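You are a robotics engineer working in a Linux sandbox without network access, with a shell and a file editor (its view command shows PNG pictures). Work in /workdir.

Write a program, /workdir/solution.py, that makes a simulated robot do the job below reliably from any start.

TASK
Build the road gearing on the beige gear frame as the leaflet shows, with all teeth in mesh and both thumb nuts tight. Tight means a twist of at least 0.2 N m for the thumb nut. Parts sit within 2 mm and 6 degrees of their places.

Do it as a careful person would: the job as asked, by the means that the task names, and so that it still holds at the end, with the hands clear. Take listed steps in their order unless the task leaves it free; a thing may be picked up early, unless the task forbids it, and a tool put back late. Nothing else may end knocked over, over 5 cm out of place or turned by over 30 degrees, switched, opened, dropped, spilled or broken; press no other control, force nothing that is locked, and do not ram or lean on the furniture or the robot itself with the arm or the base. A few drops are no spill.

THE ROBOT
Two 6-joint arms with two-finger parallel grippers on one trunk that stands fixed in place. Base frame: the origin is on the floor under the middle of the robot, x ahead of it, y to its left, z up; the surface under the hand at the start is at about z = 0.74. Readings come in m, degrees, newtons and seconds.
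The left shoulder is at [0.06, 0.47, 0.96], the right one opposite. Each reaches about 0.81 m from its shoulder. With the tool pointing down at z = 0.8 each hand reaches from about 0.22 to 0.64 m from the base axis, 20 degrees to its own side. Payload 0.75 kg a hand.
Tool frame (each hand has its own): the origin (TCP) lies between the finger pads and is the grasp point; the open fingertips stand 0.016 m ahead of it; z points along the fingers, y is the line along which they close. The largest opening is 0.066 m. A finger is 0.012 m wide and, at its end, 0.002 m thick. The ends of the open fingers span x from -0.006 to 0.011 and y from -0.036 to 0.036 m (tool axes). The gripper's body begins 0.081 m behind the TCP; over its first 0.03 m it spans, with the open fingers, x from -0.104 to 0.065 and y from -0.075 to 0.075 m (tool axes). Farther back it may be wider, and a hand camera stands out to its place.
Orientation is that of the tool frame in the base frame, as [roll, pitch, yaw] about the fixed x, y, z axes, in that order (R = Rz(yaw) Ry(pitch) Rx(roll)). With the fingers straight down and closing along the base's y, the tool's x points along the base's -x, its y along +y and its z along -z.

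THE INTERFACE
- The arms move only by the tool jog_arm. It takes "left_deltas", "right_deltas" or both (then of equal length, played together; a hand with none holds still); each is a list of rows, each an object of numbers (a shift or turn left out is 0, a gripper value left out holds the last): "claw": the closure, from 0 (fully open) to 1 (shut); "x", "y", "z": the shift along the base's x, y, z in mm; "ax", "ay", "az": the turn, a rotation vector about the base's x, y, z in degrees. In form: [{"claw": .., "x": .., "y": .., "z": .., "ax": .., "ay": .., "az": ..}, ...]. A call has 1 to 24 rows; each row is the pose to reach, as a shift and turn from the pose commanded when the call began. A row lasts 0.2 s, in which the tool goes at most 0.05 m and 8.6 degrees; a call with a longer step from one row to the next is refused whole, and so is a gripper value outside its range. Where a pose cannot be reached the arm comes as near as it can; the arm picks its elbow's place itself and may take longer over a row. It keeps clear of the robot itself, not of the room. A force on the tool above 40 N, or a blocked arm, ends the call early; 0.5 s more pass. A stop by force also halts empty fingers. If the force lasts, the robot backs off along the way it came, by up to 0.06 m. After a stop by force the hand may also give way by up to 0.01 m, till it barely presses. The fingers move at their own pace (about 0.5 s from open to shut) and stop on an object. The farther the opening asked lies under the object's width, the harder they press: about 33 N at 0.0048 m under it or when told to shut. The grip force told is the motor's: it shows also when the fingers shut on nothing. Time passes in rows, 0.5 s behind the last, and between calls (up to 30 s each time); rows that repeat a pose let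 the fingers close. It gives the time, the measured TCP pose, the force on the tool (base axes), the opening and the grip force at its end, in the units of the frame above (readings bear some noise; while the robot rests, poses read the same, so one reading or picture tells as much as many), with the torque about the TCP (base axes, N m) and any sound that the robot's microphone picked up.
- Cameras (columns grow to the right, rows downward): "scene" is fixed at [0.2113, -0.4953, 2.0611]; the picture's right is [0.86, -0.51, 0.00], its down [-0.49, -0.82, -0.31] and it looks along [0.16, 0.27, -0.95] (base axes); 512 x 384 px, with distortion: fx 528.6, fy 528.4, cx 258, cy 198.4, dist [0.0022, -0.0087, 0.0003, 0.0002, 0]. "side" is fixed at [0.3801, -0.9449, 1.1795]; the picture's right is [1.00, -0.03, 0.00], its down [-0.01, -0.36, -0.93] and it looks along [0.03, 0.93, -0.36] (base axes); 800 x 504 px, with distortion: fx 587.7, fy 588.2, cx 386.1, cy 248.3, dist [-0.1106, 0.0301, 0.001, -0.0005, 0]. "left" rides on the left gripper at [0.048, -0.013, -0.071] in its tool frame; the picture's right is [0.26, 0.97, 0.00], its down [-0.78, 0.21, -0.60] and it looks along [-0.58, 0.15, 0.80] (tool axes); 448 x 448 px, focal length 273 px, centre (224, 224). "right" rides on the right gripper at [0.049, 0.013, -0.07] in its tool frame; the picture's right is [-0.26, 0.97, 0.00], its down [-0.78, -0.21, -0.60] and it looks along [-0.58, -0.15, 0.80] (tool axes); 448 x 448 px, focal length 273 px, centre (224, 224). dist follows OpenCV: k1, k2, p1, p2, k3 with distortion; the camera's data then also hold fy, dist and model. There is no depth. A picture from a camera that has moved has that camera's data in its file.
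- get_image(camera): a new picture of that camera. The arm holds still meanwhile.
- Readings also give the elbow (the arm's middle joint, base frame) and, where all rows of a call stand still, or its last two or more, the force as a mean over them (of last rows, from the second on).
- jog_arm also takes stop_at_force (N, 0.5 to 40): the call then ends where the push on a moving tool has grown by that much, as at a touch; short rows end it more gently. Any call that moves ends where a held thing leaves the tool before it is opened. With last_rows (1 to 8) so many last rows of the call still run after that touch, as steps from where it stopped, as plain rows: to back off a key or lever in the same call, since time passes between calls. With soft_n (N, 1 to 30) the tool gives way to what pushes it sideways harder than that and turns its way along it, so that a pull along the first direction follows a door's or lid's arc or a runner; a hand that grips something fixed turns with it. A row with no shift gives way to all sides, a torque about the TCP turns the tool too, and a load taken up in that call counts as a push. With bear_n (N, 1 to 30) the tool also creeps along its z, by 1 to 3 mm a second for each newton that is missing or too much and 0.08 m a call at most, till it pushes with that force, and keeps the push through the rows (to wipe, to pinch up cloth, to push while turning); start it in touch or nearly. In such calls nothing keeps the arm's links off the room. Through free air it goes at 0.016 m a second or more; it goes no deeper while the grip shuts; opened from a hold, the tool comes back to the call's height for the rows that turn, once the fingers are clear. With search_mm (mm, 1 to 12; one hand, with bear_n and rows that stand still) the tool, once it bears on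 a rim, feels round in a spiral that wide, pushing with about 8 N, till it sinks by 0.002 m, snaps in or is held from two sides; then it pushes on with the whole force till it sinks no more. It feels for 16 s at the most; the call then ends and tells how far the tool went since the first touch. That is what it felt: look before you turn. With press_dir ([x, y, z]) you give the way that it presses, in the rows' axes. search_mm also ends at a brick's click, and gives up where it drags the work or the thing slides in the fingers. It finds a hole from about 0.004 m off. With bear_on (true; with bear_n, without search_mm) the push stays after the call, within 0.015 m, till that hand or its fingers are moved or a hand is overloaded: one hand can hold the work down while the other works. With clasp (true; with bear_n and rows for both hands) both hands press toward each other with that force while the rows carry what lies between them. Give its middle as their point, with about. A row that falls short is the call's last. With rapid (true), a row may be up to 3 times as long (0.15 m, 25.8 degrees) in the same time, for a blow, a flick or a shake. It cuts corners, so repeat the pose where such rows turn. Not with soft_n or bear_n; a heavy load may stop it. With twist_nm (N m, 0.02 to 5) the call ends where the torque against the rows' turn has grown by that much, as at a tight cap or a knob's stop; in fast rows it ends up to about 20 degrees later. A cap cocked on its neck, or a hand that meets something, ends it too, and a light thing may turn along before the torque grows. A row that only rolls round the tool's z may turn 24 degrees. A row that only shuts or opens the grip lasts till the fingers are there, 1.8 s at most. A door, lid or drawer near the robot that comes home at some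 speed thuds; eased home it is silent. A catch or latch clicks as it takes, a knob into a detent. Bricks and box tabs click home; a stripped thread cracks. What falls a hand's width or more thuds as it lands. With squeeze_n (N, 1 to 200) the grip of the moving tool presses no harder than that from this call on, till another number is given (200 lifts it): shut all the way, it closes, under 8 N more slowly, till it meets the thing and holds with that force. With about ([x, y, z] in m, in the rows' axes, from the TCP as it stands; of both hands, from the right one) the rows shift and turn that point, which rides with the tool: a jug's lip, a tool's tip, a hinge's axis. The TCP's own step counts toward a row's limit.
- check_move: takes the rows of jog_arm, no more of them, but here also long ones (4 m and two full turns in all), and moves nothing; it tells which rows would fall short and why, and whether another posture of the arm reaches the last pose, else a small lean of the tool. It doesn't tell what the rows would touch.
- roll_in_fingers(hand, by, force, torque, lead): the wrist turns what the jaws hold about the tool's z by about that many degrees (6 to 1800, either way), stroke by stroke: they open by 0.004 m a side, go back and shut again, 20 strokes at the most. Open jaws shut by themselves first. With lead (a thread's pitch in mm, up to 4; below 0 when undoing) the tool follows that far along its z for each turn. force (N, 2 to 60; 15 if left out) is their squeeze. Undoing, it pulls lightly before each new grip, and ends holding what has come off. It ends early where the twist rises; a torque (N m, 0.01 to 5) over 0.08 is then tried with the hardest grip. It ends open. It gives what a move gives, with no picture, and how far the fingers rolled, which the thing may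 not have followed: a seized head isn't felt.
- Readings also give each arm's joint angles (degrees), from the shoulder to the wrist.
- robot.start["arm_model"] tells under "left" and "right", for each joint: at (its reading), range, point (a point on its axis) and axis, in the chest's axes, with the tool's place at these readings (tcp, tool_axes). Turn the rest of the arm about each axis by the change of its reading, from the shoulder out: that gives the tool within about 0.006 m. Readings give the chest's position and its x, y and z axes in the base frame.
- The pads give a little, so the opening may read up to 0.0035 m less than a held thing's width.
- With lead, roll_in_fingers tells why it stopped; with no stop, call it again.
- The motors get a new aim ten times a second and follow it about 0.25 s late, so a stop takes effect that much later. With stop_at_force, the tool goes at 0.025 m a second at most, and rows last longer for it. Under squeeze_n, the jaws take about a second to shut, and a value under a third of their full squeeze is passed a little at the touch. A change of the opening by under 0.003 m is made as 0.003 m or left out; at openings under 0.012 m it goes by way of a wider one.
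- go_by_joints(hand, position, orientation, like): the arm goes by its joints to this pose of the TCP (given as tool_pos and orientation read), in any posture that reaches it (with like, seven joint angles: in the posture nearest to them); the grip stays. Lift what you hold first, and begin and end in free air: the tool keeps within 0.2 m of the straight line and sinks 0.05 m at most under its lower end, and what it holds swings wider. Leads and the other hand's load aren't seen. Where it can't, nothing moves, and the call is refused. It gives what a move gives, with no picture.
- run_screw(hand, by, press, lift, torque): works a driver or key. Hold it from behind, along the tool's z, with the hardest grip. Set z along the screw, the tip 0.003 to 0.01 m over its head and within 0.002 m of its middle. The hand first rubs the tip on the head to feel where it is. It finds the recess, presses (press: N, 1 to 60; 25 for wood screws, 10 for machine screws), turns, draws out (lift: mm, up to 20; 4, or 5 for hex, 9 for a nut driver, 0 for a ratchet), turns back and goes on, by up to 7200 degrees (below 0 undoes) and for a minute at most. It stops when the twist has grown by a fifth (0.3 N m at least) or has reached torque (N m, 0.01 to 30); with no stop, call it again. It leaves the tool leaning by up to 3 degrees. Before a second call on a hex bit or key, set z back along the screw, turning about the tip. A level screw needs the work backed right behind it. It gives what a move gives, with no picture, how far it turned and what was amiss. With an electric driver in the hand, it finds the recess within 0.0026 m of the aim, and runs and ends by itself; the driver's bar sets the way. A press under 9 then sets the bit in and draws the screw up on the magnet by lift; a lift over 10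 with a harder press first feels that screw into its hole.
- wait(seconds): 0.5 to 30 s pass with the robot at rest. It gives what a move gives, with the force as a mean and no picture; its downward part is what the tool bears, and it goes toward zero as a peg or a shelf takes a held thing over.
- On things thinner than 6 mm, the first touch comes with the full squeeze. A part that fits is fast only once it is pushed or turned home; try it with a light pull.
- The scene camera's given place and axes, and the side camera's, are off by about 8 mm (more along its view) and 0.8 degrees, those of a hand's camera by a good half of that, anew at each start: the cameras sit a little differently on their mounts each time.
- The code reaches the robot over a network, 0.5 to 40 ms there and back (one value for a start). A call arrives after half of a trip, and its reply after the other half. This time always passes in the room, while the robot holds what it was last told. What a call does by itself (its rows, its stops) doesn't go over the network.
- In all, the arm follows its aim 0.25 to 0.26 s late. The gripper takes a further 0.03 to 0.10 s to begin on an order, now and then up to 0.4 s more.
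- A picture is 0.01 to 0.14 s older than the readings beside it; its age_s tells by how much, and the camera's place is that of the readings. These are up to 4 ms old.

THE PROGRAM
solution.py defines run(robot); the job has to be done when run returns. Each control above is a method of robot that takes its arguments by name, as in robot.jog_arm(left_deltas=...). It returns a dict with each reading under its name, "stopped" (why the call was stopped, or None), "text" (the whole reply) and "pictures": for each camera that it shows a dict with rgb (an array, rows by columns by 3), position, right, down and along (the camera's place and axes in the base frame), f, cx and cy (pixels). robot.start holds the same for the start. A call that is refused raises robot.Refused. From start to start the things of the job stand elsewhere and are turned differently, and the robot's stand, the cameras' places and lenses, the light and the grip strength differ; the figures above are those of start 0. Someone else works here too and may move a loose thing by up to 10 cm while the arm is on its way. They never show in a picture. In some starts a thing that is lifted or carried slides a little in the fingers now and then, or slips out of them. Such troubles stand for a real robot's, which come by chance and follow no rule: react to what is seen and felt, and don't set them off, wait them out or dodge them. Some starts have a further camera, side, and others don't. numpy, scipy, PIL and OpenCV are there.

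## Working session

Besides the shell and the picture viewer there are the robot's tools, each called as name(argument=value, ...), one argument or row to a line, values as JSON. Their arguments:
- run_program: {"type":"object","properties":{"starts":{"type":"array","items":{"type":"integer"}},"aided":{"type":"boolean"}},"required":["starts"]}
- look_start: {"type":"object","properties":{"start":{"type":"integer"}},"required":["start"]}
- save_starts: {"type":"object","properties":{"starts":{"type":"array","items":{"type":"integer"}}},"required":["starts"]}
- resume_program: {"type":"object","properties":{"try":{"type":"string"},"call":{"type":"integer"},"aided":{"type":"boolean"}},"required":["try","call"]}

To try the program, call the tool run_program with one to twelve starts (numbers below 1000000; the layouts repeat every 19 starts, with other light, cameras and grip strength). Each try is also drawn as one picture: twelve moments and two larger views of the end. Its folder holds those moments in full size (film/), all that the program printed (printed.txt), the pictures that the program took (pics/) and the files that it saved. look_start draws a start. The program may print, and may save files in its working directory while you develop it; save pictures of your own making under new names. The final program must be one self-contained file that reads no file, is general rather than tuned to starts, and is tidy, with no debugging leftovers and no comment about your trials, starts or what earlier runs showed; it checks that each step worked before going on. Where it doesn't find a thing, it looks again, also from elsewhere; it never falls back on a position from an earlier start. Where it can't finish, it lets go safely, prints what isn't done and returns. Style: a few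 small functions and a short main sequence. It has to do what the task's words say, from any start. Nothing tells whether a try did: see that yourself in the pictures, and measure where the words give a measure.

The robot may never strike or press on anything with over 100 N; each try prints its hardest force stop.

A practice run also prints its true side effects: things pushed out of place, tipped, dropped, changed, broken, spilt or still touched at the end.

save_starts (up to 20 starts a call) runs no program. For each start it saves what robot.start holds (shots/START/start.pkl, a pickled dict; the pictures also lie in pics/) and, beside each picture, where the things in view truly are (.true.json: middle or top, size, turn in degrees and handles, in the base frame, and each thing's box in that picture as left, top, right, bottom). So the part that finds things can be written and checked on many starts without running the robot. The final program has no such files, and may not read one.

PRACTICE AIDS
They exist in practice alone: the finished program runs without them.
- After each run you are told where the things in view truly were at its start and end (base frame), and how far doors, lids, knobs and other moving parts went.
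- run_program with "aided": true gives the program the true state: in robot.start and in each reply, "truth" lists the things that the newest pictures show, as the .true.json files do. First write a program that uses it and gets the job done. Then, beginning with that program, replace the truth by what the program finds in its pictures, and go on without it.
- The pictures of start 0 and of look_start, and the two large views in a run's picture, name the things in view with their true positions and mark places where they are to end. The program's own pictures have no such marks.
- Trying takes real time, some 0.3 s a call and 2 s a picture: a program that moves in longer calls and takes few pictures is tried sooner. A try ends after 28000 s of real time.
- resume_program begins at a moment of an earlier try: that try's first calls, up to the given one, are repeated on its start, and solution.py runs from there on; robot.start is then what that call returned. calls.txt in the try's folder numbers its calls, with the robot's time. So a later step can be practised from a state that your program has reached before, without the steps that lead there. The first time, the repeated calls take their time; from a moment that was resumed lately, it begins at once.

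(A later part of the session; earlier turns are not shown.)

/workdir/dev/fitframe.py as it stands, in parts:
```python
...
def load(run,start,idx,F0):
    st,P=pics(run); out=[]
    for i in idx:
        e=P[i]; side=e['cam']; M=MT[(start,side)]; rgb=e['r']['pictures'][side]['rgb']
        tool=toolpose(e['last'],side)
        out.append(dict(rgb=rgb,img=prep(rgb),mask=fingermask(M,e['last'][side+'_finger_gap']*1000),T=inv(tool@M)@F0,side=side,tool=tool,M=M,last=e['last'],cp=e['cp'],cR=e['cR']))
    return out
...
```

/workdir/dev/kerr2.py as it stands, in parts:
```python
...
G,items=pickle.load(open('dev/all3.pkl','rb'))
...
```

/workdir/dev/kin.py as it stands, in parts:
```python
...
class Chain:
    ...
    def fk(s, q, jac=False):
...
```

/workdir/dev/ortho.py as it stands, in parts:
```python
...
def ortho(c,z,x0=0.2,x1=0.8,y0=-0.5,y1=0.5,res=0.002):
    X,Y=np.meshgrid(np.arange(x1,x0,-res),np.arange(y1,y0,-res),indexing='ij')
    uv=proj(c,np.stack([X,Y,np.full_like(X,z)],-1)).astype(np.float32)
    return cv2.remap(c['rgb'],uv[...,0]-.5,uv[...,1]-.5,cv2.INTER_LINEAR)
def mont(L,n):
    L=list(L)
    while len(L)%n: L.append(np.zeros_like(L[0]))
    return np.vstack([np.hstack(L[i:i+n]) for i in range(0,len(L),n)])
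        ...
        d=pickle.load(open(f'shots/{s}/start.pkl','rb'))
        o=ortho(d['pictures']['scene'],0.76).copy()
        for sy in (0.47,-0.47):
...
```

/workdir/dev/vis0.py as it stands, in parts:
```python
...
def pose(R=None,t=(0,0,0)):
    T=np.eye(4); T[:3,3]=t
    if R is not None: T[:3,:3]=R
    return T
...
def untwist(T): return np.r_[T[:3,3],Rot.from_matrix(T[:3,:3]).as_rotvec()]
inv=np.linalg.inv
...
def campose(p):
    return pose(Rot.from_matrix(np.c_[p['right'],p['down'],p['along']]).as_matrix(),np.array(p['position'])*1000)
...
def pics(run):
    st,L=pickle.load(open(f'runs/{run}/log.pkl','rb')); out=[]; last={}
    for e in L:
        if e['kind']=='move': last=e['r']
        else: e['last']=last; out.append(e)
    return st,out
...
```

run_program(
  starts=[0,1,2,3,4,5,6,7,8,9,10,11],
  aided=true,
)

```text
start 0: the program ran to its end; ended at 7 s after 5 calls; force stops 0; side effects: none; picture: runs/006_start0/film.png
truly, at the start (base frame, m): crank pinion middle [0.449, -0.031, 0.759], turned -155.0 degrees; idler gear middle [0.514, 0.079, 0.759], turned -172.0 degrees; double gear middle [0.394, 0.151, 0.759], turned 166.0 degrees; shaft spacer middle [0.5, -0.332, 0.747], turned 101.0 degrees; final wheel middle [0.401, -0.364, 0.752], turned -38.0 degrees; bridge bar middle [0.364, -0.158, 0.762], turned -82.0 degrees; thumb nut middle [0.644, -0.405, 0.747], turned -86.0 degrees; thumb nut middle [0.455, -0.244, 0.747], turned 88.0 degrees; bar rest middle [0.364, -0.158, 0.749], turned -82.0 degrees
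truly, at the end (base frame, m): crank pinion middle [0.449, -0.031, 0.759], turned -155.0 degrees; idler gear middle [0.514, 0.079, 0.759], turned -172.0 degrees; double gear middle [0.394, 0.151, 0.759], turned 166.0 degrees; shaft spacer middle [0.5, -0.332, 0.747], turned 101.0 degrees; final wheel middle [0.401, -0.364, 0.752], turned -38.0 degrees; bridge bar middle [0.364, -0.158, 0.762], turned -82.0 degrees; thumb nut middle [0.644, -0.405, 0.747], turned -86.0 degrees; thumb nut middle [0.455, -0.244, 0.747], turned 88.0 degrees

start 1: the program ran to its end; ended at 8 s after 5 calls; force stops 0; side effects: none; picture: runs/006_start1/film.png
truly, at the start (base frame, m): crank pinion middle [0.418, 0.134, 0.759], turned 119.0 degrees; idler gear middle [0.578, 0.19, 0.759], turned -97.0 degrees; double gear middle [0.475, 0.236, 0.759], turned -180.0 degrees; shaft spacer middle [0.369, -0.035, 0.747], turned 96.0 degrees; final wheel middle [0.348, -0.197, 0.752], turned -97.0 degrees; bridge bar middle [0.306, 0.065, 0.762], turned -90.0 degrees; thumb nut middle [0.368, 0.255, 0.747], turned 138.0 degrees; thumb nut middle [0.543, -0.22, 0.747], turned 95.0 degrees; bar rest middle [0.306, 0.065, 0.749], turned -90.0 degrees
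truly, at the end (base frame, m): crank pinion middle [0.418, 0.134, 0.759], turned 119.0 degrees; idler gear middle [0.578, 0.19, 0.759], turned -97.0 degrees; double gear middle [0.475, 0.236, 0.759], turned -180.0 degrees; shaft spacer middle [0.369, -0.035, 0.747], turned 96.0 degrees; final wheel middle [0.348, -0.197, 0.752], turned -97.0 degrees; bridge bar middle [0.306, 0.065, 0.762], turned -90.0 degrees; thumb nut middle [0.368, 0.255, 0.747], turned 138.0 degrees; thumb nut middle [0.543, -0.22, 0.747], turned 95.0 degrees; valve spindle middle [0.577, 0.578, 0.765], turned -90.0 degrees; spindle rest middle [0.576, 0.575, 0.753], turned -90.0 degrees

start 2: the program ran to its end; ended at 7 s after 5 calls; force stops 0; side effects: none; picture: runs/006_start2/film.png
truly, at the start (base frame, m): crank pinion middle [0.431, 0.231, 0.759], turned -162.0 degrees; idler gear middle [0.548, 0.197, 0.759], turned -38.0 degrees; double gear middle [0.358, 0.127, 0.759], turned 122.0 degrees; shaft spacer middle [0.443, -0.12, 0.747], turned -116.0 degrees; final wheel middle [0.345, -0.258, 0.752], turned -65.0 degrees; bridge bar middle [0.32, -0.032, 0.762], turned -108.0 degrees; thumb nut middle [0.444, -0.268, 0.747], turned -111.0 degrees; thumb nut middle [0.463, 0.068, 0.747], turned 135.0 degrees; bar rest middle [0.32, -0.032, 0.749], turned -108.0 degrees; leaflet middle [0.726, -0.095, 0.873], turned -95.0 degrees
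truly, at the end (base frame, m): crank pinion middle [0.431, 0.231, 0.759], turned -162.0 degrees; idler gear middle [0.548, 0.197, 0.759], turned -38.0 degrees; double gear middle [0.358, 0.127, 0.759], turned 122.0 degrees; shaft spacer middle [0.443, -0.12, 0.747], turned -116.0 degrees; final wheel middle [0.345, -0.258, 0.752], turned -65.0 degrees; bridge bar middle [0.32, -0.032, 0.762], turned -108.0 degrees; thumb nut middle [0.444, -0.268, 0.747], turned -111.0 degrees; thumb nut middle [0.463, 0.068, 0.747], turned 135.0 degrees; valve spindle middle [0.577, 0.528, 0.765], turned -90.0 degrees; spindle rest middle [0.576, 0.525, 0.753], turned -90.0 degrees

start 3: the program ran to its end; ended at 7 s after 5 calls; force stops 0; side effects: none; picture: runs/006_start3/film.png
truly, at the start (base frame, m): crank pinion middle [0.362, 0.307, 0.759], turned 3.0 degrees; idler gear middle [0.526, 0.163, 0.759], turned -2.0 degrees; double gear middle [0.466, 0.302, 0.759], turned 166.0 degrees; shaft spacer middle [0.414, -0.228, 0.747], turned -133.0 degrees; final wheel middle [0.514, -0.26, 0.752], turned 3.0 degrees; bridge bar middle [0.284, -0.154, 0.762], turned -97.0 degrees; thumb nut middle [0.399, 0.198, 0.747], turned -100.0 degrees; thumb nut middle [0.367, 0.108, 0.747], turned -54.0 degrees; bar rest middle [0.284, -0.154, 0.749], turned -97.0 degrees; valve spindle middle [0.527, 0.528, 0.765], turned -90.0 degrees; leaflet middle [0.734, -0.06, 0.873], turned -88.0 degrees
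truly, at the end (base frame, m): crank pinion middle [0.362, 0.307, 0.759], turned 3.0 degrees; idler gear middle [0.526, 0.163, 0.759], turned -2.0 degrees; double gear middle [0.466, 0.302, 0.759], turned 166.0 degrees; shaft spacer middle [0.414, -0.228, 0.747], turned -133.0 degrees; final wheel middle [0.514, -0.26, 0.752], turned 3.0 degrees; bridge bar middle [0.284, -0.154, 0.762], turned -97.0 degrees; thumb nut middle [0.399, 0.198, 0.747], turned -100.0 degrees; thumb nut middle [0.367, 0.108, 0.747], turned -54.0 degrees; valve spindle middle [0.527, 0.528, 0.765], turned -90.0 degrees; spindle rest middle [0.526, 0.525, 0.753], turned -90.0 degrees

start 4: the program ran to its end; ended at 8 s after 5 calls; force stops 0; side effects: none; picture: runs/006_start4/film.png
truly, at the start (base frame, m): crank pinion middle [0.425, -0.017, 0.759], turned 91.0 degrees; idler gear middle [0.347, 0.102, 0.759], turned 176.0 degrees; double gear middle [0.365, 0.298, 0.759], turned -175.0 degrees; shaft spacer middle [0.372, -0.178, 0.747], turned 156.0 degrees; final wheel middle [0.289, -0.264, 0.752], turned 80.0 degrees; bridge bar middle [0.292, -0.088, 0.762], turned -90.0 degrees; thumb nut middle [0.543, 0.241, 0.747], turned -71.0 degrees; thumb nut middle [0.401, -0.243, 0.747], turned 180.0 degrees; bar rest middle [0.292, -0.088, 0.749], turned -90.0 degrees
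truly, at the end (base frame, m): crank pinion middle [0.425, -0.017, 0.759], turned 91.0 degrees; idler gear middle [0.347, 0.102, 0.759], turned 176.0 degrees; double gear middle [0.365, 0.298, 0.759], turned -175.0 degrees; shaft spacer middle [0.372, -0.178, 0.747], turned 156.0 degrees; final wheel middle [0.289, -0.264, 0.752], turned 80.0 degrees; bridge bar middle [0.292, -0.088, 0.762], turned -90.0 degrees; thumb nut middle [0.543, 0.241, 0.747], turned -71.0 degrees; thumb nut middle [0.401, -0.243, 0.747], turned 180.0 degrees; valve spindle middle [0.527, 0.528, 0.765], turned -90.0 degrees; spindle rest middle [0.526, 0.525, 0.753], turned -90.0 degrees

start 5: the program ran to its end; ended at 8 s after 5 calls; force stops 0; side effects: none; picture: runs/006_start5/film.png
truly, at the start (base frame, m): crank pinion middle [0.418, -0.114, 0.759], turned 102.0 degrees; idler gear middle [0.359, 0.071, 0.759], turned -149.0 degrees; double gear middle [0.397, 0.189, 0.759], turned 143.0 degrees; shaft spacer middle [0.466, -0.308, 0.747], turned 0.0 degrees; final wheel middle [0.34, -0.351, 0.752], turned -21.0 degrees; bridge bar middle [0.305, -0.16, 0.762], turned -82.0 degrees; thumb nut middle [0.437, -0.002, 0.747], turned 6.0 degrees; thumb nut middle [0.459, -0.35, 0.747], turned 85.0 degrees; bar rest middle [0.305, -0.16, 0.749], turned -82.0 degrees
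truly, at the end (base frame, m): crank pinion middle [0.418, -0.114, 0.759], turned 102.0 degrees; idler gear middle [0.359, 0.071, 0.759], turned -149.0 degrees; double gear middle [0.397, 0.189, 0.759], turned 143.0 degrees; shaft spacer middle [0.466, -0.308, 0.747], turned 0.0 degrees; final wheel middle [0.34, -0.351, 0.752], turned -21.0 degrees; bridge bar middle [0.305, -0.16, 0.762], turned -82.0 degrees; thumb nut middle [0.437, -0.002, 0.747], turned 6.0 degrees; thumb nut middle [0.459, -0.35, 0.747], turned 85.0 degrees

start 6: the program ran to its end; ended at 8 s after 5 calls; force stops 0; side effects: none; picture: runs/006_start6/film.png
truly, at the start (base frame, m): crank pinion middle [0.348, 0.162, 0.759], turned -43.0 degrees; idler gear middle [0.408, 0.345, 0.759], turned -5.0 degrees; double gear middle [0.456, 0.194, 0.759], turned 118.0 degrees; shaft spacer middle [0.341, -0.237, 0.747], turned 44.0 degrees; final wheel middle [0.455, -0.037, 0.752], turned 154.0 degrees; bridge bar middle [0.332, 0.019, 0.762], turned -70.0 degrees; thumb nut middle [0.394, -0.208, 0.747], turned -14.0 degrees; thumb nut middle [0.534, -0.187, 0.747], turned -68.0 degrees; bar rest middle [0.332, 0.019, 0.749], turned -70.0 degrees
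truly, at the end (base frame, m): crank pinion middle [0.348, 0.162, 0.759], turned -43.0 degrees; idler gear middle [0.408, 0.345, 0.759], turned -5.0 degrees; double gear middle [0.456, 0.194, 0.759], turned 118.0 degrees; shaft spacer middle [0.341, -0.237, 0.747], turned 44.0 degrees; final wheel middle [0.455, -0.037, 0.752], turned 154.0 degrees; bridge bar middle [0.332, 0.019, 0.762], turned -70.0 degrees; thumb nut middle [0.394, -0.208, 0.747], turned -14.0 degrees; thumb nut middle [0.534, -0.187, 0.747], turned -68.0 degrees; valve spindle middle [0.577, 0.578, 0.765], turned -90.0 degrees; spindle rest middle [0.576, 0.575, 0.753], turned -90.0 degrees

start 7: the program ran to its end; ended at 7 s after 5 calls; force stops 0; side effects: none; picture: runs/006_start7/film.png
truly, at the start (base frame, m): crank pinion middle [0.456, 0.009, 0.759], turned -155.0 degrees; idler gear middle [0.518, 0.242, 0.759], turned 62.0 degrees; double gear middle [0.316, 0.262, 0.759], turned 178.0 degrees; shaft spacer middle [0.576, -0.233, 0.747], turned 107.0 degrees; final wheel middle [0.343, -0.21, 0.752], turned -44.0 degrees; bridge bar middle [0.34, 0.042, 0.762], turned -113.0 degrees; thumb nut middle [0.482, -0.174, 0.747], turned 4.0 degrees; thumb nut middle [0.378, -0.089, 0.747], turned 5.0 degrees; bar rest middle [0.34, 0.042, 0.749], turned -113.0 degrees
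truly, at the end (base frame, m): crank pinion middle [0.456, 0.009, 0.759], turned -155.0 degrees; idler gear middle [0.518, 0.242, 0.759], turned 62.0 degrees; double gear middle [0.316, 0.262, 0.759], turned 178.0 degrees; shaft spacer middle [0.576, -0.233, 0.747], turned 107.0 degrees; final wheel middle [0.343, -0.21, 0.752], turned -44.0 degrees; bridge bar middle [0.34, 0.042, 0.762], turned -113.0 degrees; thumb nut middle [0.482, -0.174, 0.747], turned 4.0 degrees; thumb nut middle [0.378, -0.089, 0.747], turned 5.0 degrees; valve spindle middle [0.577, 0.578, 0.765], turned -90.0 degrees; spindle rest middle [0.576, 0.575, 0.753], turned -90.0 degrees

start 8: the program ran to its end; ended at 8 s after 5 calls; force stops 0; side effects: none; picture: runs/006_start8/film.png
truly, at the start (base frame, m): crank pinion middle [0.375, 0.147, 0.759], turned -137.0 degrees; idler gear middle [0.362, 0.257, 0.759], turned -72.0 degrees; double gear middle [0.375, -0.066, 0.759], turned -13.0 degrees; shaft spacer middle [0.498, -0.234, 0.747], turned 142.0 degrees; final wheel middle [0.306, -0.254, 0.752], turned -30.0 degrees; bridge bar middle [0.291, -0.085, 0.762], turned -90.0 degrees; thumb nut middle [0.405, -0.149, 0.747], turned 152.0 degrees; thumb nut middle [0.352, 0.035, 0.747], turned 178.0 degrees; bar rest middle [0.291, -0.085, 0.749], turned -90.0 degrees; leaflet middle [0.708, 0.034, 0.873], turned -105.0 degrees
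truly, at the end (base frame, m): crank pinion middle [0.375, 0.147, 0.759], turned -137.0 degrees; idler gear middle [0.362, 0.257, 0.759], turned -72.0 degrees; double gear middle [0.375, -0.066, 0.759], turned -13.0 degrees; shaft spacer middle [0.498, -0.234, 0.747], turned 142.0 degrees; final wheel middle [0.306, -0.254, 0.752], turned -30.0 degrees; bridge bar middle [0.291, -0.085, 0.762], turned -90.0 degrees; thumb nut middle [0.405, -0.149, 0.747], turned 152.0 degrees; thumb nut middle [0.352, 0.035, 0.747], turned 178.0 degrees; valve spindle middle [0.527, 0.528, 0.765], turned -90.0 degrees; spindle rest middle [0.526, 0.525, 0.753], turned -90.0 degrees

start 9: the program ran to its end; ended at 8 s after 5 calls; force stops 0; side effects: none; picture: runs/006_start9/film.png
truly, at the start (base frame, m): crank pinion middle [0.497, -0.21, 0.759], turned -126.0 degrees; idler gear middle [0.506, 0.279, 0.759], turned -90.0 degrees; double gear middle [0.308, 0.362, 0.759], turned 103.0 degrees; shaft spacer middle [0.402, -0.04, 0.747], turned -62.0 degrees; final wheel middle [0.318, -0.209, 0.752], turned -83.0 degrees; bridge bar middle [0.297, 0.022, 0.762], turned -108.0 degrees; thumb nut middle [0.285, 0.224, 0.747], turned 145.0 degrees; thumb nut middle [0.607, -0.265, 0.747], turned 8.0 degrees; bar rest middle [0.297, 0.022, 0.749], turned -108.0 degrees
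truly, at the end (base frame, m): crank pinion middle [0.497, -0.21, 0.759], turned -126.0 degrees; idler gear middle [0.506, 0.279, 0.759], turned -90.0 degrees; double gear middle [0.308, 0.362, 0.759], turned 103.0 degrees; shaft spacer middle [0.402, -0.04, 0.747], turned -62.0 degrees; final wheel middle [0.318, -0.209, 0.752], turned -83.0 degrees; bridge bar middle [0.297, 0.022, 0.762], turned -108.0 degrees; thumb nut middle [0.285, 0.224, 0.747], turned 145.0 degrees; thumb nut middle [0.607, -0.265, 0.747], turned 8.0 degrees; valve spindle middle [0.527, 0.578, 0.765], turned -90.0 degrees; spindle rest middle [0.526, 0.575, 0.753], turned -90.0 degrees

start 10: the program ran to its end; ended at 7 s after 5 calls; force stops 0; side effects: none; picture: runs/006_start10/film.png
truly, at the start (base frame, m): crank pinion middle [0.652, 0.24, 0.759], turned -77.0 degrees; idler gear middle [0.508, 0.324, 0.759], turned 176.0 degrees; double gear middle [0.402, 0.21, 0.759], turned 90.0 degrees; shaft spacer middle [0.467, 0.015, 0.747], turned -80.0 degrees; final wheel middle [0.4, -0.234, 0.752], turned -176.0 degrees; bridge bar middle [0.301, -0.077, 0.762], turned -94.0 degrees; thumb nut middle [0.384, 0.035, 0.747], turned 27.0 degrees; thumb nut middle [0.416, -0.062, 0.747], turned 65.0 degrees; bar rest middle [0.301, -0.077, 0.749], turned -94.0 degrees
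truly, at the end (base frame, m): crank pinion middle [0.652, 0.24, 0.759], turned -77.0 degrees; idler gear middle [0.508, 0.324, 0.759], turned 176.0 degrees; double gear middle [0.402, 0.21, 0.759], turned 90.0 degrees; shaft spacer middle [0.467, 0.015, 0.747], turned -80.0 degrees; final wheel middle [0.4, -0.234, 0.752], turned -176.0 degrees; bridge bar middle [0.301, -0.077, 0.762], turned -94.0 degrees; thumb nut middle [0.384, 0.035, 0.747], turned 27.0 degrees; thumb nut middle [0.416, -0.062, 0.747], turned 65.0 degrees; valve spindle middle [0.577, 0.578, 0.765], turned -90.0 degrees; spindle rest middle [0.576, 0.575, 0.753], turned -90.0 degrees

start 11: the program ran to its end; ended at 7 s after 5 calls; force stops 0; side effects: none; picture: runs/006_start11/film.png
truly, at the start (base frame, m): crank pinion middle [0.342, 0.096, 0.759], turned -2.0 degrees; idler gear middle [0.414, -0.114, 0.759], turned 93.0 degrees; double gear middle [0.393, 0.25, 0.759], turned 10.0 degrees; shaft spacer middle [0.4, -0.188, 0.747], turned -139.0 degrees; final wheel middle [0.296, -0.259, 0.752], turned -41.0 degrees; bridge bar middle [0.284, -0.051, 0.762], turned -81.0 degrees; thumb nut middle [0.422, 0.048, 0.747], turned -58.0 degrees; thumb nut middle [0.503, -0.24, 0.747], turned 169.0 degrees; bar rest middle [0.284, -0.051, 0.749], turned -81.0 degrees
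truly, at the end (base frame, m): crank pinion middle [0.342, 0.096, 0.759], turned -2.0 degrees; idler gear middle [0.414, -0.114, 0.759], turned 93.0 degrees; double gear middle [0.393, 0.25, 0.759], turned 10.0 degrees; shaft spacer middle [0.4, -0.188, 0.747], turned -139.0 degrees; final wheel middle [0.296, -0.259, 0.752], turned -41.0 degrees; bridge bar middle [0.284, -0.051, 0.762], turned -81.0 degrees; thumb nut middle [0.422, 0.048, 0.747], turned -58.0 degrees; thumb nut middle [0.503, -0.24, 0.747], turned 169.0 degrees; valve spindle middle [0.527, 0.528, 0.765], turned -90.0 degrees; spindle rest middle [0.526, 0.525, 0.753], turned -90.0 degrees
```

```bash
cd /workdir; cat > dev/sc1.py <<'E'
import sys; sys.path.insert(0,'dev')
from ortho import *
S=[]
for s in range(12):
    _,L=pickle.load(open(f'runs/006_start{s}/log.pkl','rb'))
    c=L[-1]['r']['pictures']['scene']
    o=ortho(c,0.755,0.16,0.86,-0.62,0.62,0.002).copy(); cv2.putText(o,str(s),(5,20),0,0.7,(255,255,0),2)
    S.append(o)
cv2.imwrite('v/a.png',mont(S,3)[...,::-1])
E
python dev/sc1.py
```

```text
(no output)
```

View /workdir/v/a.png

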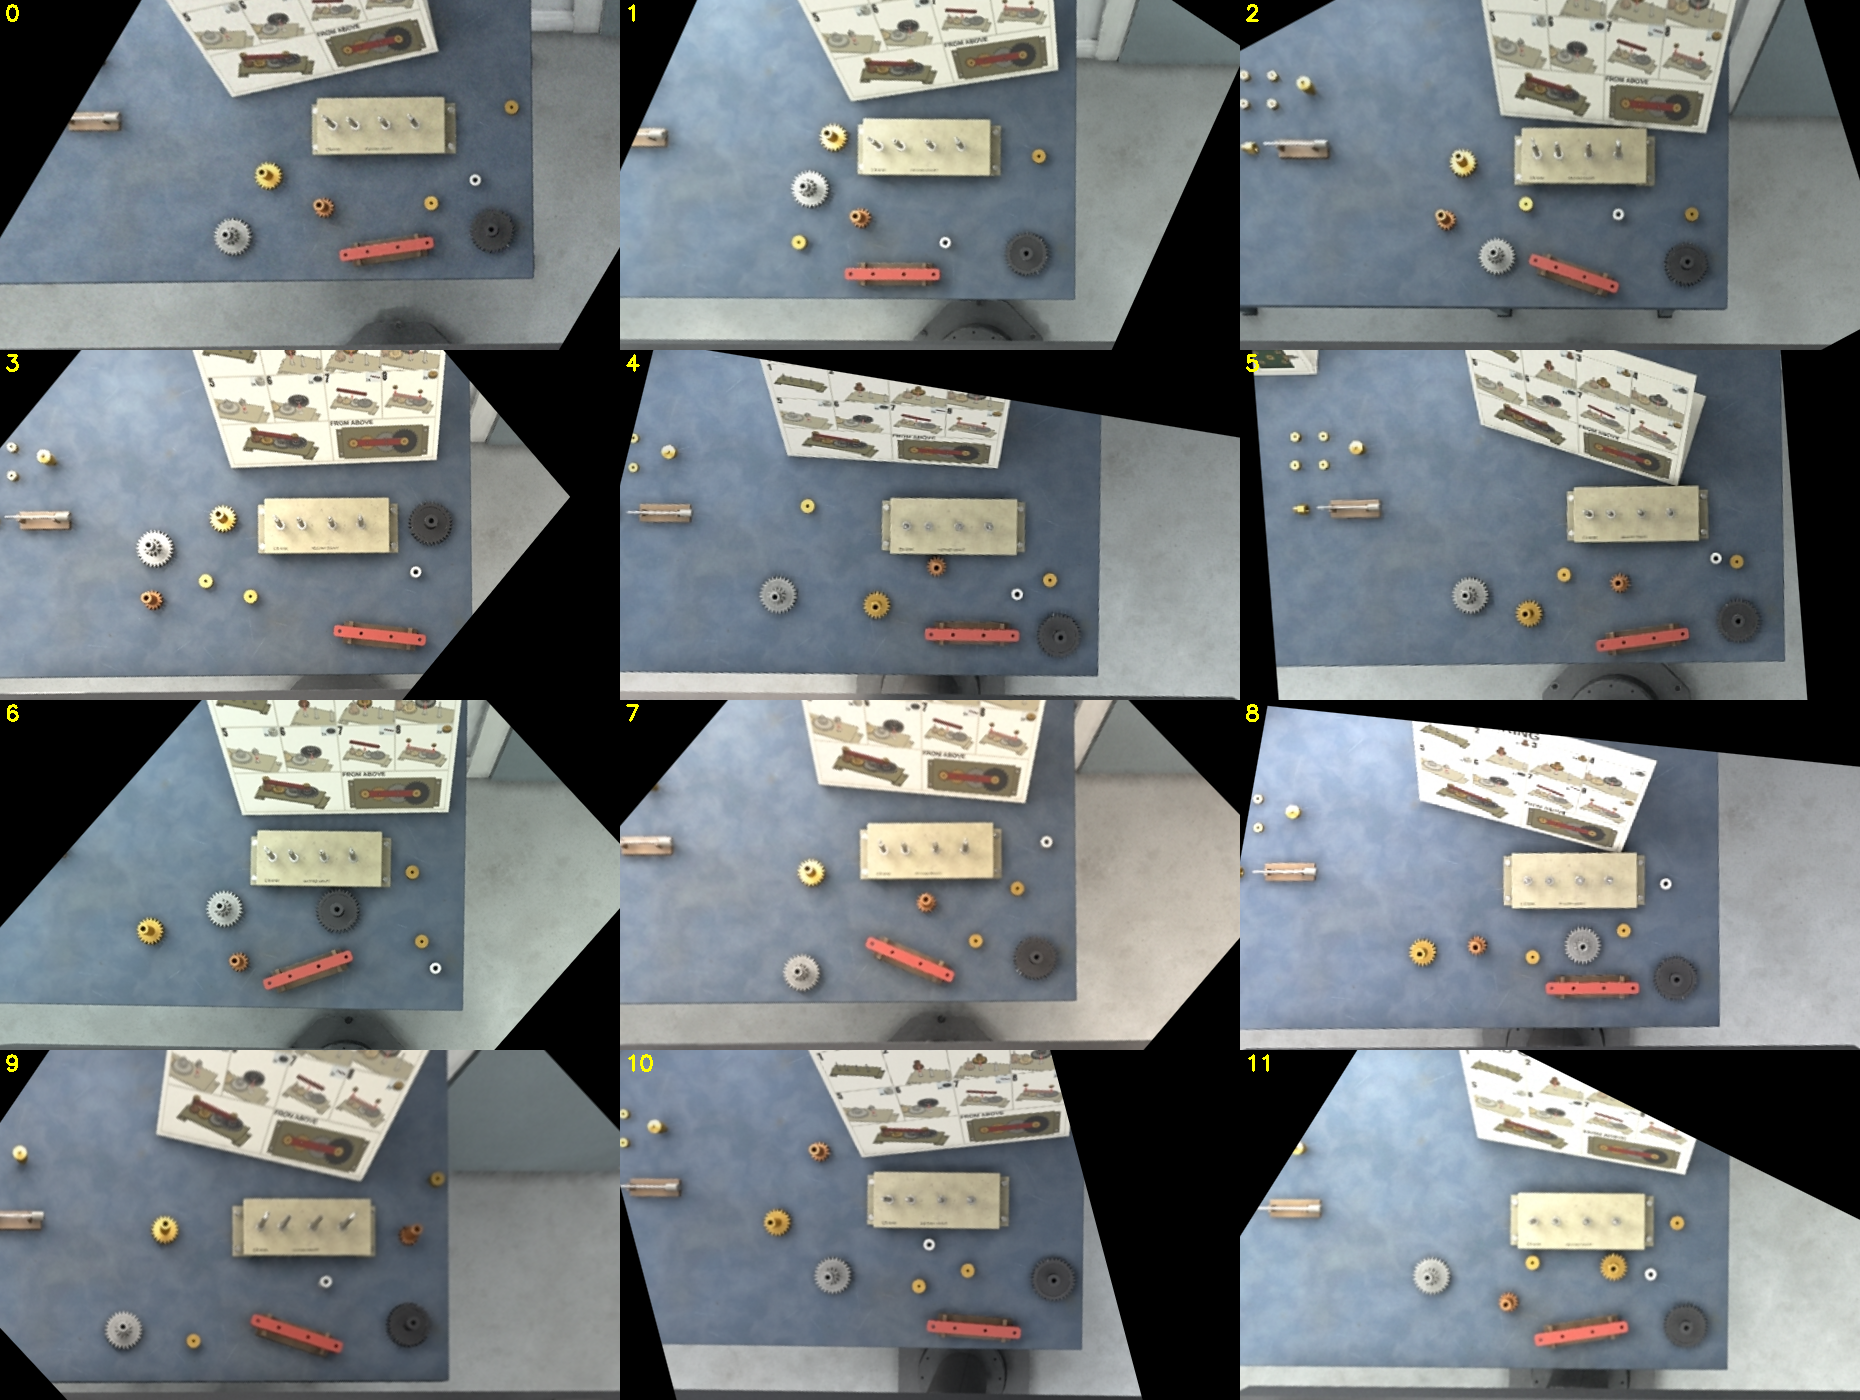

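```bash
cd /workdir; cat > dev/sc2.py <<'E'
import sys; sys.path.insert(0,'dev')
from ortho import *
np.set_printoptions(precision=2,suppress=True,linewidth=200)
from scipy.optimize import minimize
R=dict(zip(['crank pinion','idler gear','double gear','shaft spacer','final wheel','thumb nut','bridge bar'],[15,22,32,9,38,11,8]))
out={k:[] for k in list(R)+['table','frame']}
for s in range(12):
    _,L=pickle.load(open(f'runs/006_start{s}/log.pkl','rb'))
    c=L[-1]['r']['pictures']['scene']
    o=ortho(c,0.752,0.16,0.86,-0.62,0.62,0.002).astype(np.float32)
    l=np.log(o+8); f=np.dstack([l.mean(2),l[...,0]-l[...,2],l[...,1]-(l[...,0]+l[...,2])/2])
    t=np.median(f[130:290,110:430].reshape(-1,3),0); out['table'].append(t)
    f=f-t
    tr=json.load(open(f'shots/{s}/pics/000_scene.true.json'))['things']
    I,J=np.mgrid[:350,:620]; X=860-2*I; Y=620-2*J
    def sc(d): return sum(f[...,1][np.hypot(X-x['centre'][0]*1000-d[0],Y-x['centre'][1]*1000-d[1])<R[x['name']]+2].mean() for x in tr if x['name'] in R)
    d=max([(a,b) for a in range(-36,37,3) for b in range(-36,37,3)],key=lambda d:sum(f[int((860-x['centre'][0]*1000-d[0])/2)-5:,int((620-x['centre'][1]*1000-d[1])/2)-5:,1][:11,:11].mean() for x in tr if x['name'] in R))
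    print(s,d,end='; ')
    for x in tr:
        if x['name'] in R:
            m=np.hypot(X-x['centre'][0]*1000-d[0],Y-x['centre'][1]*1000-d[1])<R[x['name']]
            out[x['name']].append(np.median(f[m],0))
print()
for k,v in out.items():
    if v: print(k); print(np.array(v).T)
E
python dev/sc2.py
```

```text
0 (-3, 3); 1 (6, 6); 2 (-12, -21); 3 (0, 12); 4 (0, 3); 5 (-24, -27); 6 (-15, -18); 7 (0, -3); 8 (-6, 0); 9 (-6, 9); 10 (3, -12); 11 (12, -15); 
crank pinion
[[-0.16 -0.13 -0.08 -0.13 -0.13 -0.26 -0.25 -0.21 -0.11 -0.47 -0.02 -0.28]
 [ 0.86  0.88  0.85  0.87  0.84  0.84  0.91  0.86  0.86  0.99  0.86  0.86]
 [ 0.02  0.03  0.03  0.03  0.    0.    0.    0.01  0.02  0.01  0.04  0.02]]
idler gear
[[ 0.24  0.45  0.45  0.44  0.05  0.03  0.1   0.42  0.11  0.34  0.11 -0.09]
 [ 0.89  0.56  0.61  0.47  1.04  1.    0.99  0.47  0.99  0.94  1.05  1.02]
 [ 0.2   0.12  0.13  0.12  0.2   0.19  0.2   0.13  0.21  0.21  0.2   0.2 ]]
double gear
[[0.26 0.44 0.27 0.52 0.22 0.21 0.34 0.29 0.04 0.37 0.23 0.19]
 [0.22 0.23 0.22 0.18 0.23 0.23 0.22 0.21 0.22 0.23 0.23 0.23]
 [0.01 0.01 0.01 0.01 0.01 0.01 0.01 0.01 0.01 0.01 0.01 0.01]]
shaft spacer
[[ 0.25  0.53  0.3   0.09  0.49  0.24  0.35  0.32  0.31  0.44  0.53  0.33]
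 [ 0.19  0.2   0.19  0.15  0.22  0.2   0.2   0.19  0.2   0.21  0.22  0.19]
 [ 0.   -0.01  0.    0.01  0.    0.01 -0.01  0.01  0.01  0.01  0.01 -0.01]]
final wheel
[[-0.62 -0.5  -0.66 -0.66 -0.49 -0.65 -0.44 -0.54 -0.62 -0.62 -0.45 -0.59]
 [ 0.17  0.18  0.17  0.18  0.18  0.17  0.18  0.2   0.17  0.17  0.18  0.18]
 [-0.01 -0.   -0.01 -0.   -0.01 -0.   -0.01 -0.01 -0.01 -0.01 -0.01 -0.  ]]
thumb nut
[[-0.08  0.21  0.43  0.07 -0.15  0.5   0.46  0.39  0.42  0.19  0.25 -0.06  0.07  0.02  0.    0.11  0.08  0.15  0.26 -0.17  0.26  0.21  0.17  0.01]
 [ 0.9   0.94  0.75  0.96  0.9   0.64  0.53  0.71  0.77  0.97  0.92  0.94  0.98  0.99  0.93  0.92  0.95  0.93  0.97  0.86  0.98  0.99  0.88  0.97]
 [ 0.16  0.18  0.2   0.18  0.17  0.19  0.19  0.25  0.2   0.18  0.18  0.18  0.18  0.19  0.18  0.17  0.19  0.19  0.19  0.18  0.2   0.19  0.22  0.19]]
bridge bar
[[ 0.03  0.12 -0.01 -0.04  0.02 -0.08  0.04  0.05 -0.07 -0.01  0.06 -0.04]
 [ 0.93  0.95  0.94  0.96  0.96  0.96  0.96  0.96  0.98  1.03  0.94  0.96]
 [-0.28 -0.29 -0.29 -0.28 -0.29 -0.29 -0.29 -0.29 -0.3  -0.31 -0.29 -0.29]]
table
[[ 4.87  4.89  4.81  4.98  4.81  4.85  4.87  4.97  5.06  4.72  4.78  5.12]
 [-0.2  -0.21 -0.21 -0.15 -0.22 -0.2  -0.23 -0.12 -0.19 -0.18 -0.21 -0.19]
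 [ 0.01  0.02  0.01  0.    0.01  0.01  0.03 -0.   -0.01 -0.   -0.01  0.01]]
```

```bash
cd /workdir; python dev/kerr2.py 2>&1 | grep -A1 " all "; python - <<'E'
import sys; sys.path.insert(0,'dev')
import pickle,numpy as np
G,_=pickle.load(open('dev/all3.pkl','rb'))
print({k:round(float(v),2) for k,v in G.items()})
E
sed -n 1,30p dev/fitfinger.py; python dev/fitfinger2.py | head -8
```

```text
right all 26 rms [0.34 0.44 0.3  0.23 0.25 0.07]
    [ 1.2   0.13 -0.04 -0.18 -2.39  1.12  0.    0.03 -0.15 -0.05 -0.28  0.56  0.29  0.67 -0.2   0.15 -0.33  0.33 -0.6   0.53  0.33  0.35 -0.   -2.  ]
--
left all 20 rms [0.27 0.38 0.32 0.11 0.09 0.07]
    [-1.59 -0.58  0.44  3.24  1.22  0.   -0.    0.02 -0.08 -0.57 -0.15  0.01 -0.32  0.29 -0.24  0.14 -0.02  0.17  0.82  3.81  3.6  -0.4   1.01 -0.88]
{'w0': -54.7, 'w1': 53.86, 'l0': -137.21, 'l1': 111.88, 'th': 5.35, 'y1': 80.0, 'y2': 36.93, 'y3': -23.65, 'y4': -81.61, 'r': 4.86, 'h': 40.0, 'rp': 2.9, 'hp': 47.96, 'rs': 2.94, 'hs': 63.04, 'rw': 7.87, 'hw': 2.82, 'f0': -155.88, 'f1': 130.4, 'fw': 50.0, 'fz': -22.28, 'fb': -22.56, 'x2': 0.08, 'x3': 0.08, 'Fx': 506.05, 'Fy': -36.91, 'Fz': 765.88, 'Fa': 0.03, 'Px': 424.92, 'Py': -16.71, 'Pa': 90.55, 'Ix': 347.01, 'Iy': 101.81, 'Ia': 176.13, 'Dx': 364.97, 'Dy': 298.03, 'Da': -174.55, 'Sx': 372.02, 'Sy': -177.98, 'Sa': 156.0, 'Wx': 288.77, 'Wy': -263.86, 'Wa': 79.52, 'Bx': 292.21, 'By': -88.04, 'Ba': -90.38, 'N1x': 542.98, 'N1y': 240.99, 'N1a': -71.0, 'N2x': 401.1, 'N2y': -243.24, 'N2a': 180.0, 'Ph': 37.67, 'Pr': 10.4, 'Pb': 5.21, 'Pt': 9.36, 'Pw0': 1.88, 'Pw1': 0.93, 'Proot': 14.52, 'Ih': 38.0, 'Ir': 10.38, 'Ib': 5.05, 'It': 9.65, 'Iw0': 1.91, 'Iw1': 0.93, 'Iroot': 22.03, 'Dh': 37.61, 'Dr': 9.25, 'Db': 5.24, 'Dt': 9.48, 'Dt2': 24.36, 'Dw0': 1.81, 'Dw1': 0.86, 'Droot': 31.94, 'Ew0': 1.78,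 'Ew1': 0.8, 'Eroot': 11.93, 'Ea': 0.03, 'Wh': 23.16, 'Wr': 12.81, 'Wb': 5.3, 'Wt': 8.91, 'Ww0': 1.74, 'Ww1': 0.74, 'Wroot': 39.47, 'Wrim': 33.39, 'Sh': 13.55, 'Sr': 10.94, 'Sb': 5.11, 'Nh': 12.89, 'Nr': 13.27, 'Nb': 3.02, 'Nz': 3.83, 'Bl': 92.74, 'Bw': 10.91, 'Bz': 25.68, 'Bt': 7.87, 'Bb': 3.51, 'B1': -80.0, 'B2': -37.38, 'B3': 23.14, 'B4': 80.95}
import sys; sys.path.insert(0,'dev')
from vis0 import *
from scipy.optimize import least_squares
def toolpose(r,side): return pose(Rot.from_euler('xyz',r[side+'_orientation'],degrees=True).as_matrix(),np.array(r[side+'_tool_pos'])*1000)
items=[]
Ms={'left':[],'right':[]}
for s in range(19):
    d=pickle.load(open(f'shots/{s}/start.pkl','rb'))
    for side in Ms:
        M=inv(toolpose(d,side))@campose(d['pictures'][side]); Ms[side].append(untwist(M))
        items.append(dict(key=(s,side),gap=d[side+'_finger_gap']*1000,rgb=d['pictures'][side]['rgb'],M=M))
for side in Ms: print(side,np.mean(Ms[side],0).round(4),np.std(Ms[side],0).round(4))
st,P=pics('004_start4')
for i in (28,29,30,33,34,35):
    e=P[i];side=e['cam']
    items.append(dict(key=(4,side),gap=e['last'][side+'_finger_gap']*1000,rgb=e['r']['pictures'][side]['rgb'],M=[it for it in items if it['key']==(4,side)][0]['M']))
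names=['xa','xb','xa2','xc2','yc','yc2','y2','y0']*2
g=np.array([-1,8.3,-20,18.9,.3,19.5,5.7,0]*2)
def model(g,gap,side):
    L=[]
    for s,gg in ((1,g[:8]),(-1,g[8:])):
        xa,xb,xa2,xc2,yc,yc2,y2,y0=gg; zt=16
        y=gap/2+y0
        L+= [line([xb,s*(y+yc),zt],[xc2,s*(y+yc2),-30],20), line([xa,s*y,zt],[xa2,s*(y+y2),-30],20), line([xa,s*y,zt],[xb,s*y,zt],6), line([xb,s*y,zt],[22,s*(y+y2),-30],20)]
    return np.vstack([l[0] for l in L]),np.vstack([l[1] for l in L])
for it in items: it['img']=prep(it['rgb'])
keys=sorted({it['key'] for it in items})
if __name__=='__main__':
    out=[]
    for it in [items[i] for i in (0,1,8,9,40,43)]:
left [ 48.0393 -12.6575 -69.9608  -0.5437  -0.4181   1.2643] [0.6176 0.571  0.1627 0.001  0.0007 0.0008]
right [ 48.0601  12.642  -71.8636  -0.4483  -0.5822   1.7591] [0.4094 0.3511 0.266  0.001  0.001  0.001 ]
6 [-1.04, 8.7, -17.54, 18.23, 1.98, 21.71, 4.6, 0.02, -1.32, 8.74, -18.29, 17.82, 1.43, 22.54, 4.77, 0.02] 0.11086384423087331
4 [-1.02, 8.72, -17.42, 18.18, 2.1, 21.63, 4.53, -0.01, -1.24, 8.74, -17.56, 18.1, 1.73, 21.64, 4.47, -0.01] 0.08452887222248523
3 [-1.01, 8.7, -17.47, 18.16, 2.23, 21.72, 4.56, -0.01, -1.24, 8.67, -17.6, 18.11, 2.0, 21.59, 4.48, -0.01] 0.0792633356405731
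2 [-1.01, 8.73, -17.43, 18.19, 2.13, 21.67, 4.54, -0.01, -1.24, 8.69, -17.58, 18.09, 1.99, 21.67, 4.47, -0.01] 0.07638985047964161
2 [-1.02, 8.72, -17.43, 18.18, 2.16, 21.69, 4.54, -0.01, -1.24, 8.68, -17.56, 18.11, 2.01, 21.61, 4.46, -0.01] 0.07759415679955405
1.5 [-1.02, 8.73, -17.43, 18.19, 2.15, 21.68, 4.54, -0.01, -1.23, 8.69, -17.57, 18.11, 2.01, 21.62, 4.47, -0.01] 0.07477839140335817
```

```bash
cd /workdir; python - <<'E'
import sys; sys.path.insert(0,'dev')
from vis0 import *
np.set_printoptions(precision=4,suppress=True,linewidth=200)
def toolpose(r,side): return pose(Rot.from_euler('xyz',r[side+'_orientation'],degrees=True).as_matrix(),np.array(r[side+'_tool_pos'])*1000)
for run in ('002_start0','003_start4','004_start4'):
    st,P=pics(run)
    for side in ('left','right'):
        M=np.array([untwist(inv(toolpose(e['last'],side))@campose(e['r']['pictures'][side])) for e in P if e['cam']==side])
        if len(M): print(run,side,len(M),M.mean(0),M.std(0))
print(P[3]['r'].keys(), P[3]['r']['text'])
E
```

```text
Traceback (most recent call last):
  File "<stdin>", line 6, in <module>
  File "/workdir/dev/vis0.py", line 80, in pics
    st,L=pickle.load(open(f'runs/{run}/log.pkl','rb')); out=[]; last={}
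    ^^^^
ValueError: too many values to unpack (expected 2)
```

```bash
cd /workdir; python - <<'E'
import sys; sys.path.insert(0,'dev')
from vis0 import *
np.set_printoptions(precision=4,suppress=True,linewidth=200)
def toolpose(r,side): return pose(Rot.from_euler('xyz',r[side+'_orientation'],degrees=True).as_matrix(),np.array(r[side+'_tool_pos'])*1000)
for run in ('003_start4','004_start4'):
    st,P=pics(run)
    for side in ('left','right'):
        M=np.array([untwist(inv(toolpose(e['last'],side))@campose(e['r']['pictures'][side])) for e in P if e['cam']==side])
        if len(M): print(run,side,len(M),M.mean(0),M.std(0))
print(P[3]['r'].keys(), P[3]['r']['text'])
E
```

```text
003_start4 left 9 [ 47.4805 -12.9638 -69.6759  -0.5429  -0.4203   1.2639] [0.1201 0.5727 0.1967 0.0007 0.0006 0.0004]
003_start4 right 12 [ 47.9209  13.0382 -72.0621  -0.4465  -0.5831   1.7589] [0.3838 0.193  0.2104 0.0008 0.0008 0.0004]
004_start4 left 20 [ 47.6723 -12.7865 -69.7254  -0.5431  -0.4201   1.2643] [0.4545 0.4304 0.2089 0.001  0.0006 0.0006]
004_start4 right 21 [ 48.1412  13.1836 -71.9659  -0.446   -0.5829   1.7591] [0.2743 0.1731 0.1488 0.0005 0.0008 0.0008]
dict_keys(['stopped', 'text', 'taken', 'truth', 'pictures']) taken
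```

```bash
cd /workdir; python - <<'E'
import sys; sys.path.insert(0,'dev')
from vis0 import *
from kin import Chain
np.set_printoptions(precision=3,suppress=True,linewidth=200)
def toolpose(r,side): return pose(Rot.from_euler('xyz',r[side+'_orientation'],degrees=True).as_matrix(),np.array(r[side+'_tool_pos'])*1000)
for side in ('left','right'):
    A=[];b=[];D=[];Q=[]
    for run in ('003_start4','004_start4'):
        st,P=pics(run); ch=Chain(st,side)
        for e in P:
            if e['cam']!=side: continue
            T=toolpose(e['last'],side); C=campose(e['r']['pictures'][side])
            A.append(np.c_[T[:3,:3],np.eye(3)]); b.append(C[:3,3]-T[:3,3])
            q=np.radians(np.array(e['last'][side+'_joint angles'])[[0,1,3,4,5,6]]); p,R=ch.fk(q); D.append(T[:3,3]-p*1000); Q.append(untwist(inv(pose(R,p*1000))@C))
    A=np.vstack(A);b=np.hstack(b); x=np.linalg.lstsq(A,b,rcond=None)[0]
    print(side,x,(A@x-b).reshape(-1,3).std(0),'fk',np.mean(D,0),np.std(D,0),np.mean(Q,0),np.std(Q,0))
    print((A@x-b).reshape(-1,3).T.round(1))
E
```

```text
left [ 48.118 -12.743 -70.818   0.69   -0.683  -0.942] [0.183 0.189 0.166] fk [ 0.155  0.06  -0.018] [0.235 0.2   0.288] [ 47.553 -12.724 -69.69   -0.543  -0.42    1.264] [0.448 0.553 0.256 0.001 0.001 0.001]
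[[ 0.   0.2 -0.4 -0.3 -0.2 -0.1 -0.3 -0.2 -0.  -0.  -0.3  0.2  0.1 -0.2  0.3  0.1  0.1  0.2 -0.1  0.1 -0.1  0.1  0.3  0.   0.1  0.1 -0.1  0.1  0.1]
 [-0.   0.1 -0.1 -0.2  0.1  0.1  0.3  0.3  0.3 -0.   0.  -0.   0.2 -0.3  0.2  0.2 -0.1 -0.1  0.2  0.1 -0.  -0.  -0.2 -0.2 -0.1 -0.4  0.1 -0.3 -0.2]
 [-0.   0.   0.1 -0.2 -0.1 -0.2  0.1  0.  -0.3  0.1 -0.1  0.  -0.1  0.  -0.1 -0.1 -0.2 -0.2 -0.1 -0.   0.2  0.4 -0.   0.5  0.2 -0.2  0.   0.1  0.1]]
right [ 48.073  12.735 -71.039  -0.419   0.154   0.99 ] [0.181 0.171 0.156] fk [ 0.043 -0.036  0.026] [0.28  0.268 0.32 ] [ 48.035  13.07  -72.005  -0.446  -0.583   1.759] [0.424 0.319 0.252 0.001 0.001 0.001]
[[ 0.2  0.2 -0.1 -0.3 -0.  -0.1 -0.2  0.1  0.   0.3  0.  -0.1  0.3 -0.2  0.2  0.2  0.   0.3 -0.2 -0.1  0.   0.5 -0.1  0.2  0.  -0.2 -0.1 -0.1 -0.2 -0.1 -0.2 -0.2 -0.1]
 [ 0.1 -0.2 -0.4  0.1  0.2 -0.2 -0.2 -0.3 -0.1  0.3 -0.2  0.1  0.1 -0.2  0.  -0.  -0.   0.2  0.1  0.2  0.2 -0.  -0.2 -0.2  0.1  0.3  0.1 -0.   0.1  0.  -0.  -0.  -0. ]
 [ 0.   0.  -0.1  0.1 -0.1 -0.   0.2 -0.1 -0.2 -0.4  0.2 -0.2  0.1  0.3  0.3 -0.1 -0.  -0.3 -0.1 -0.1  0.   0.   0.1  0.2 -0.1  0.1  0.  -0.  -0.1 -0.1  0.1  0.1  0.1]]
```

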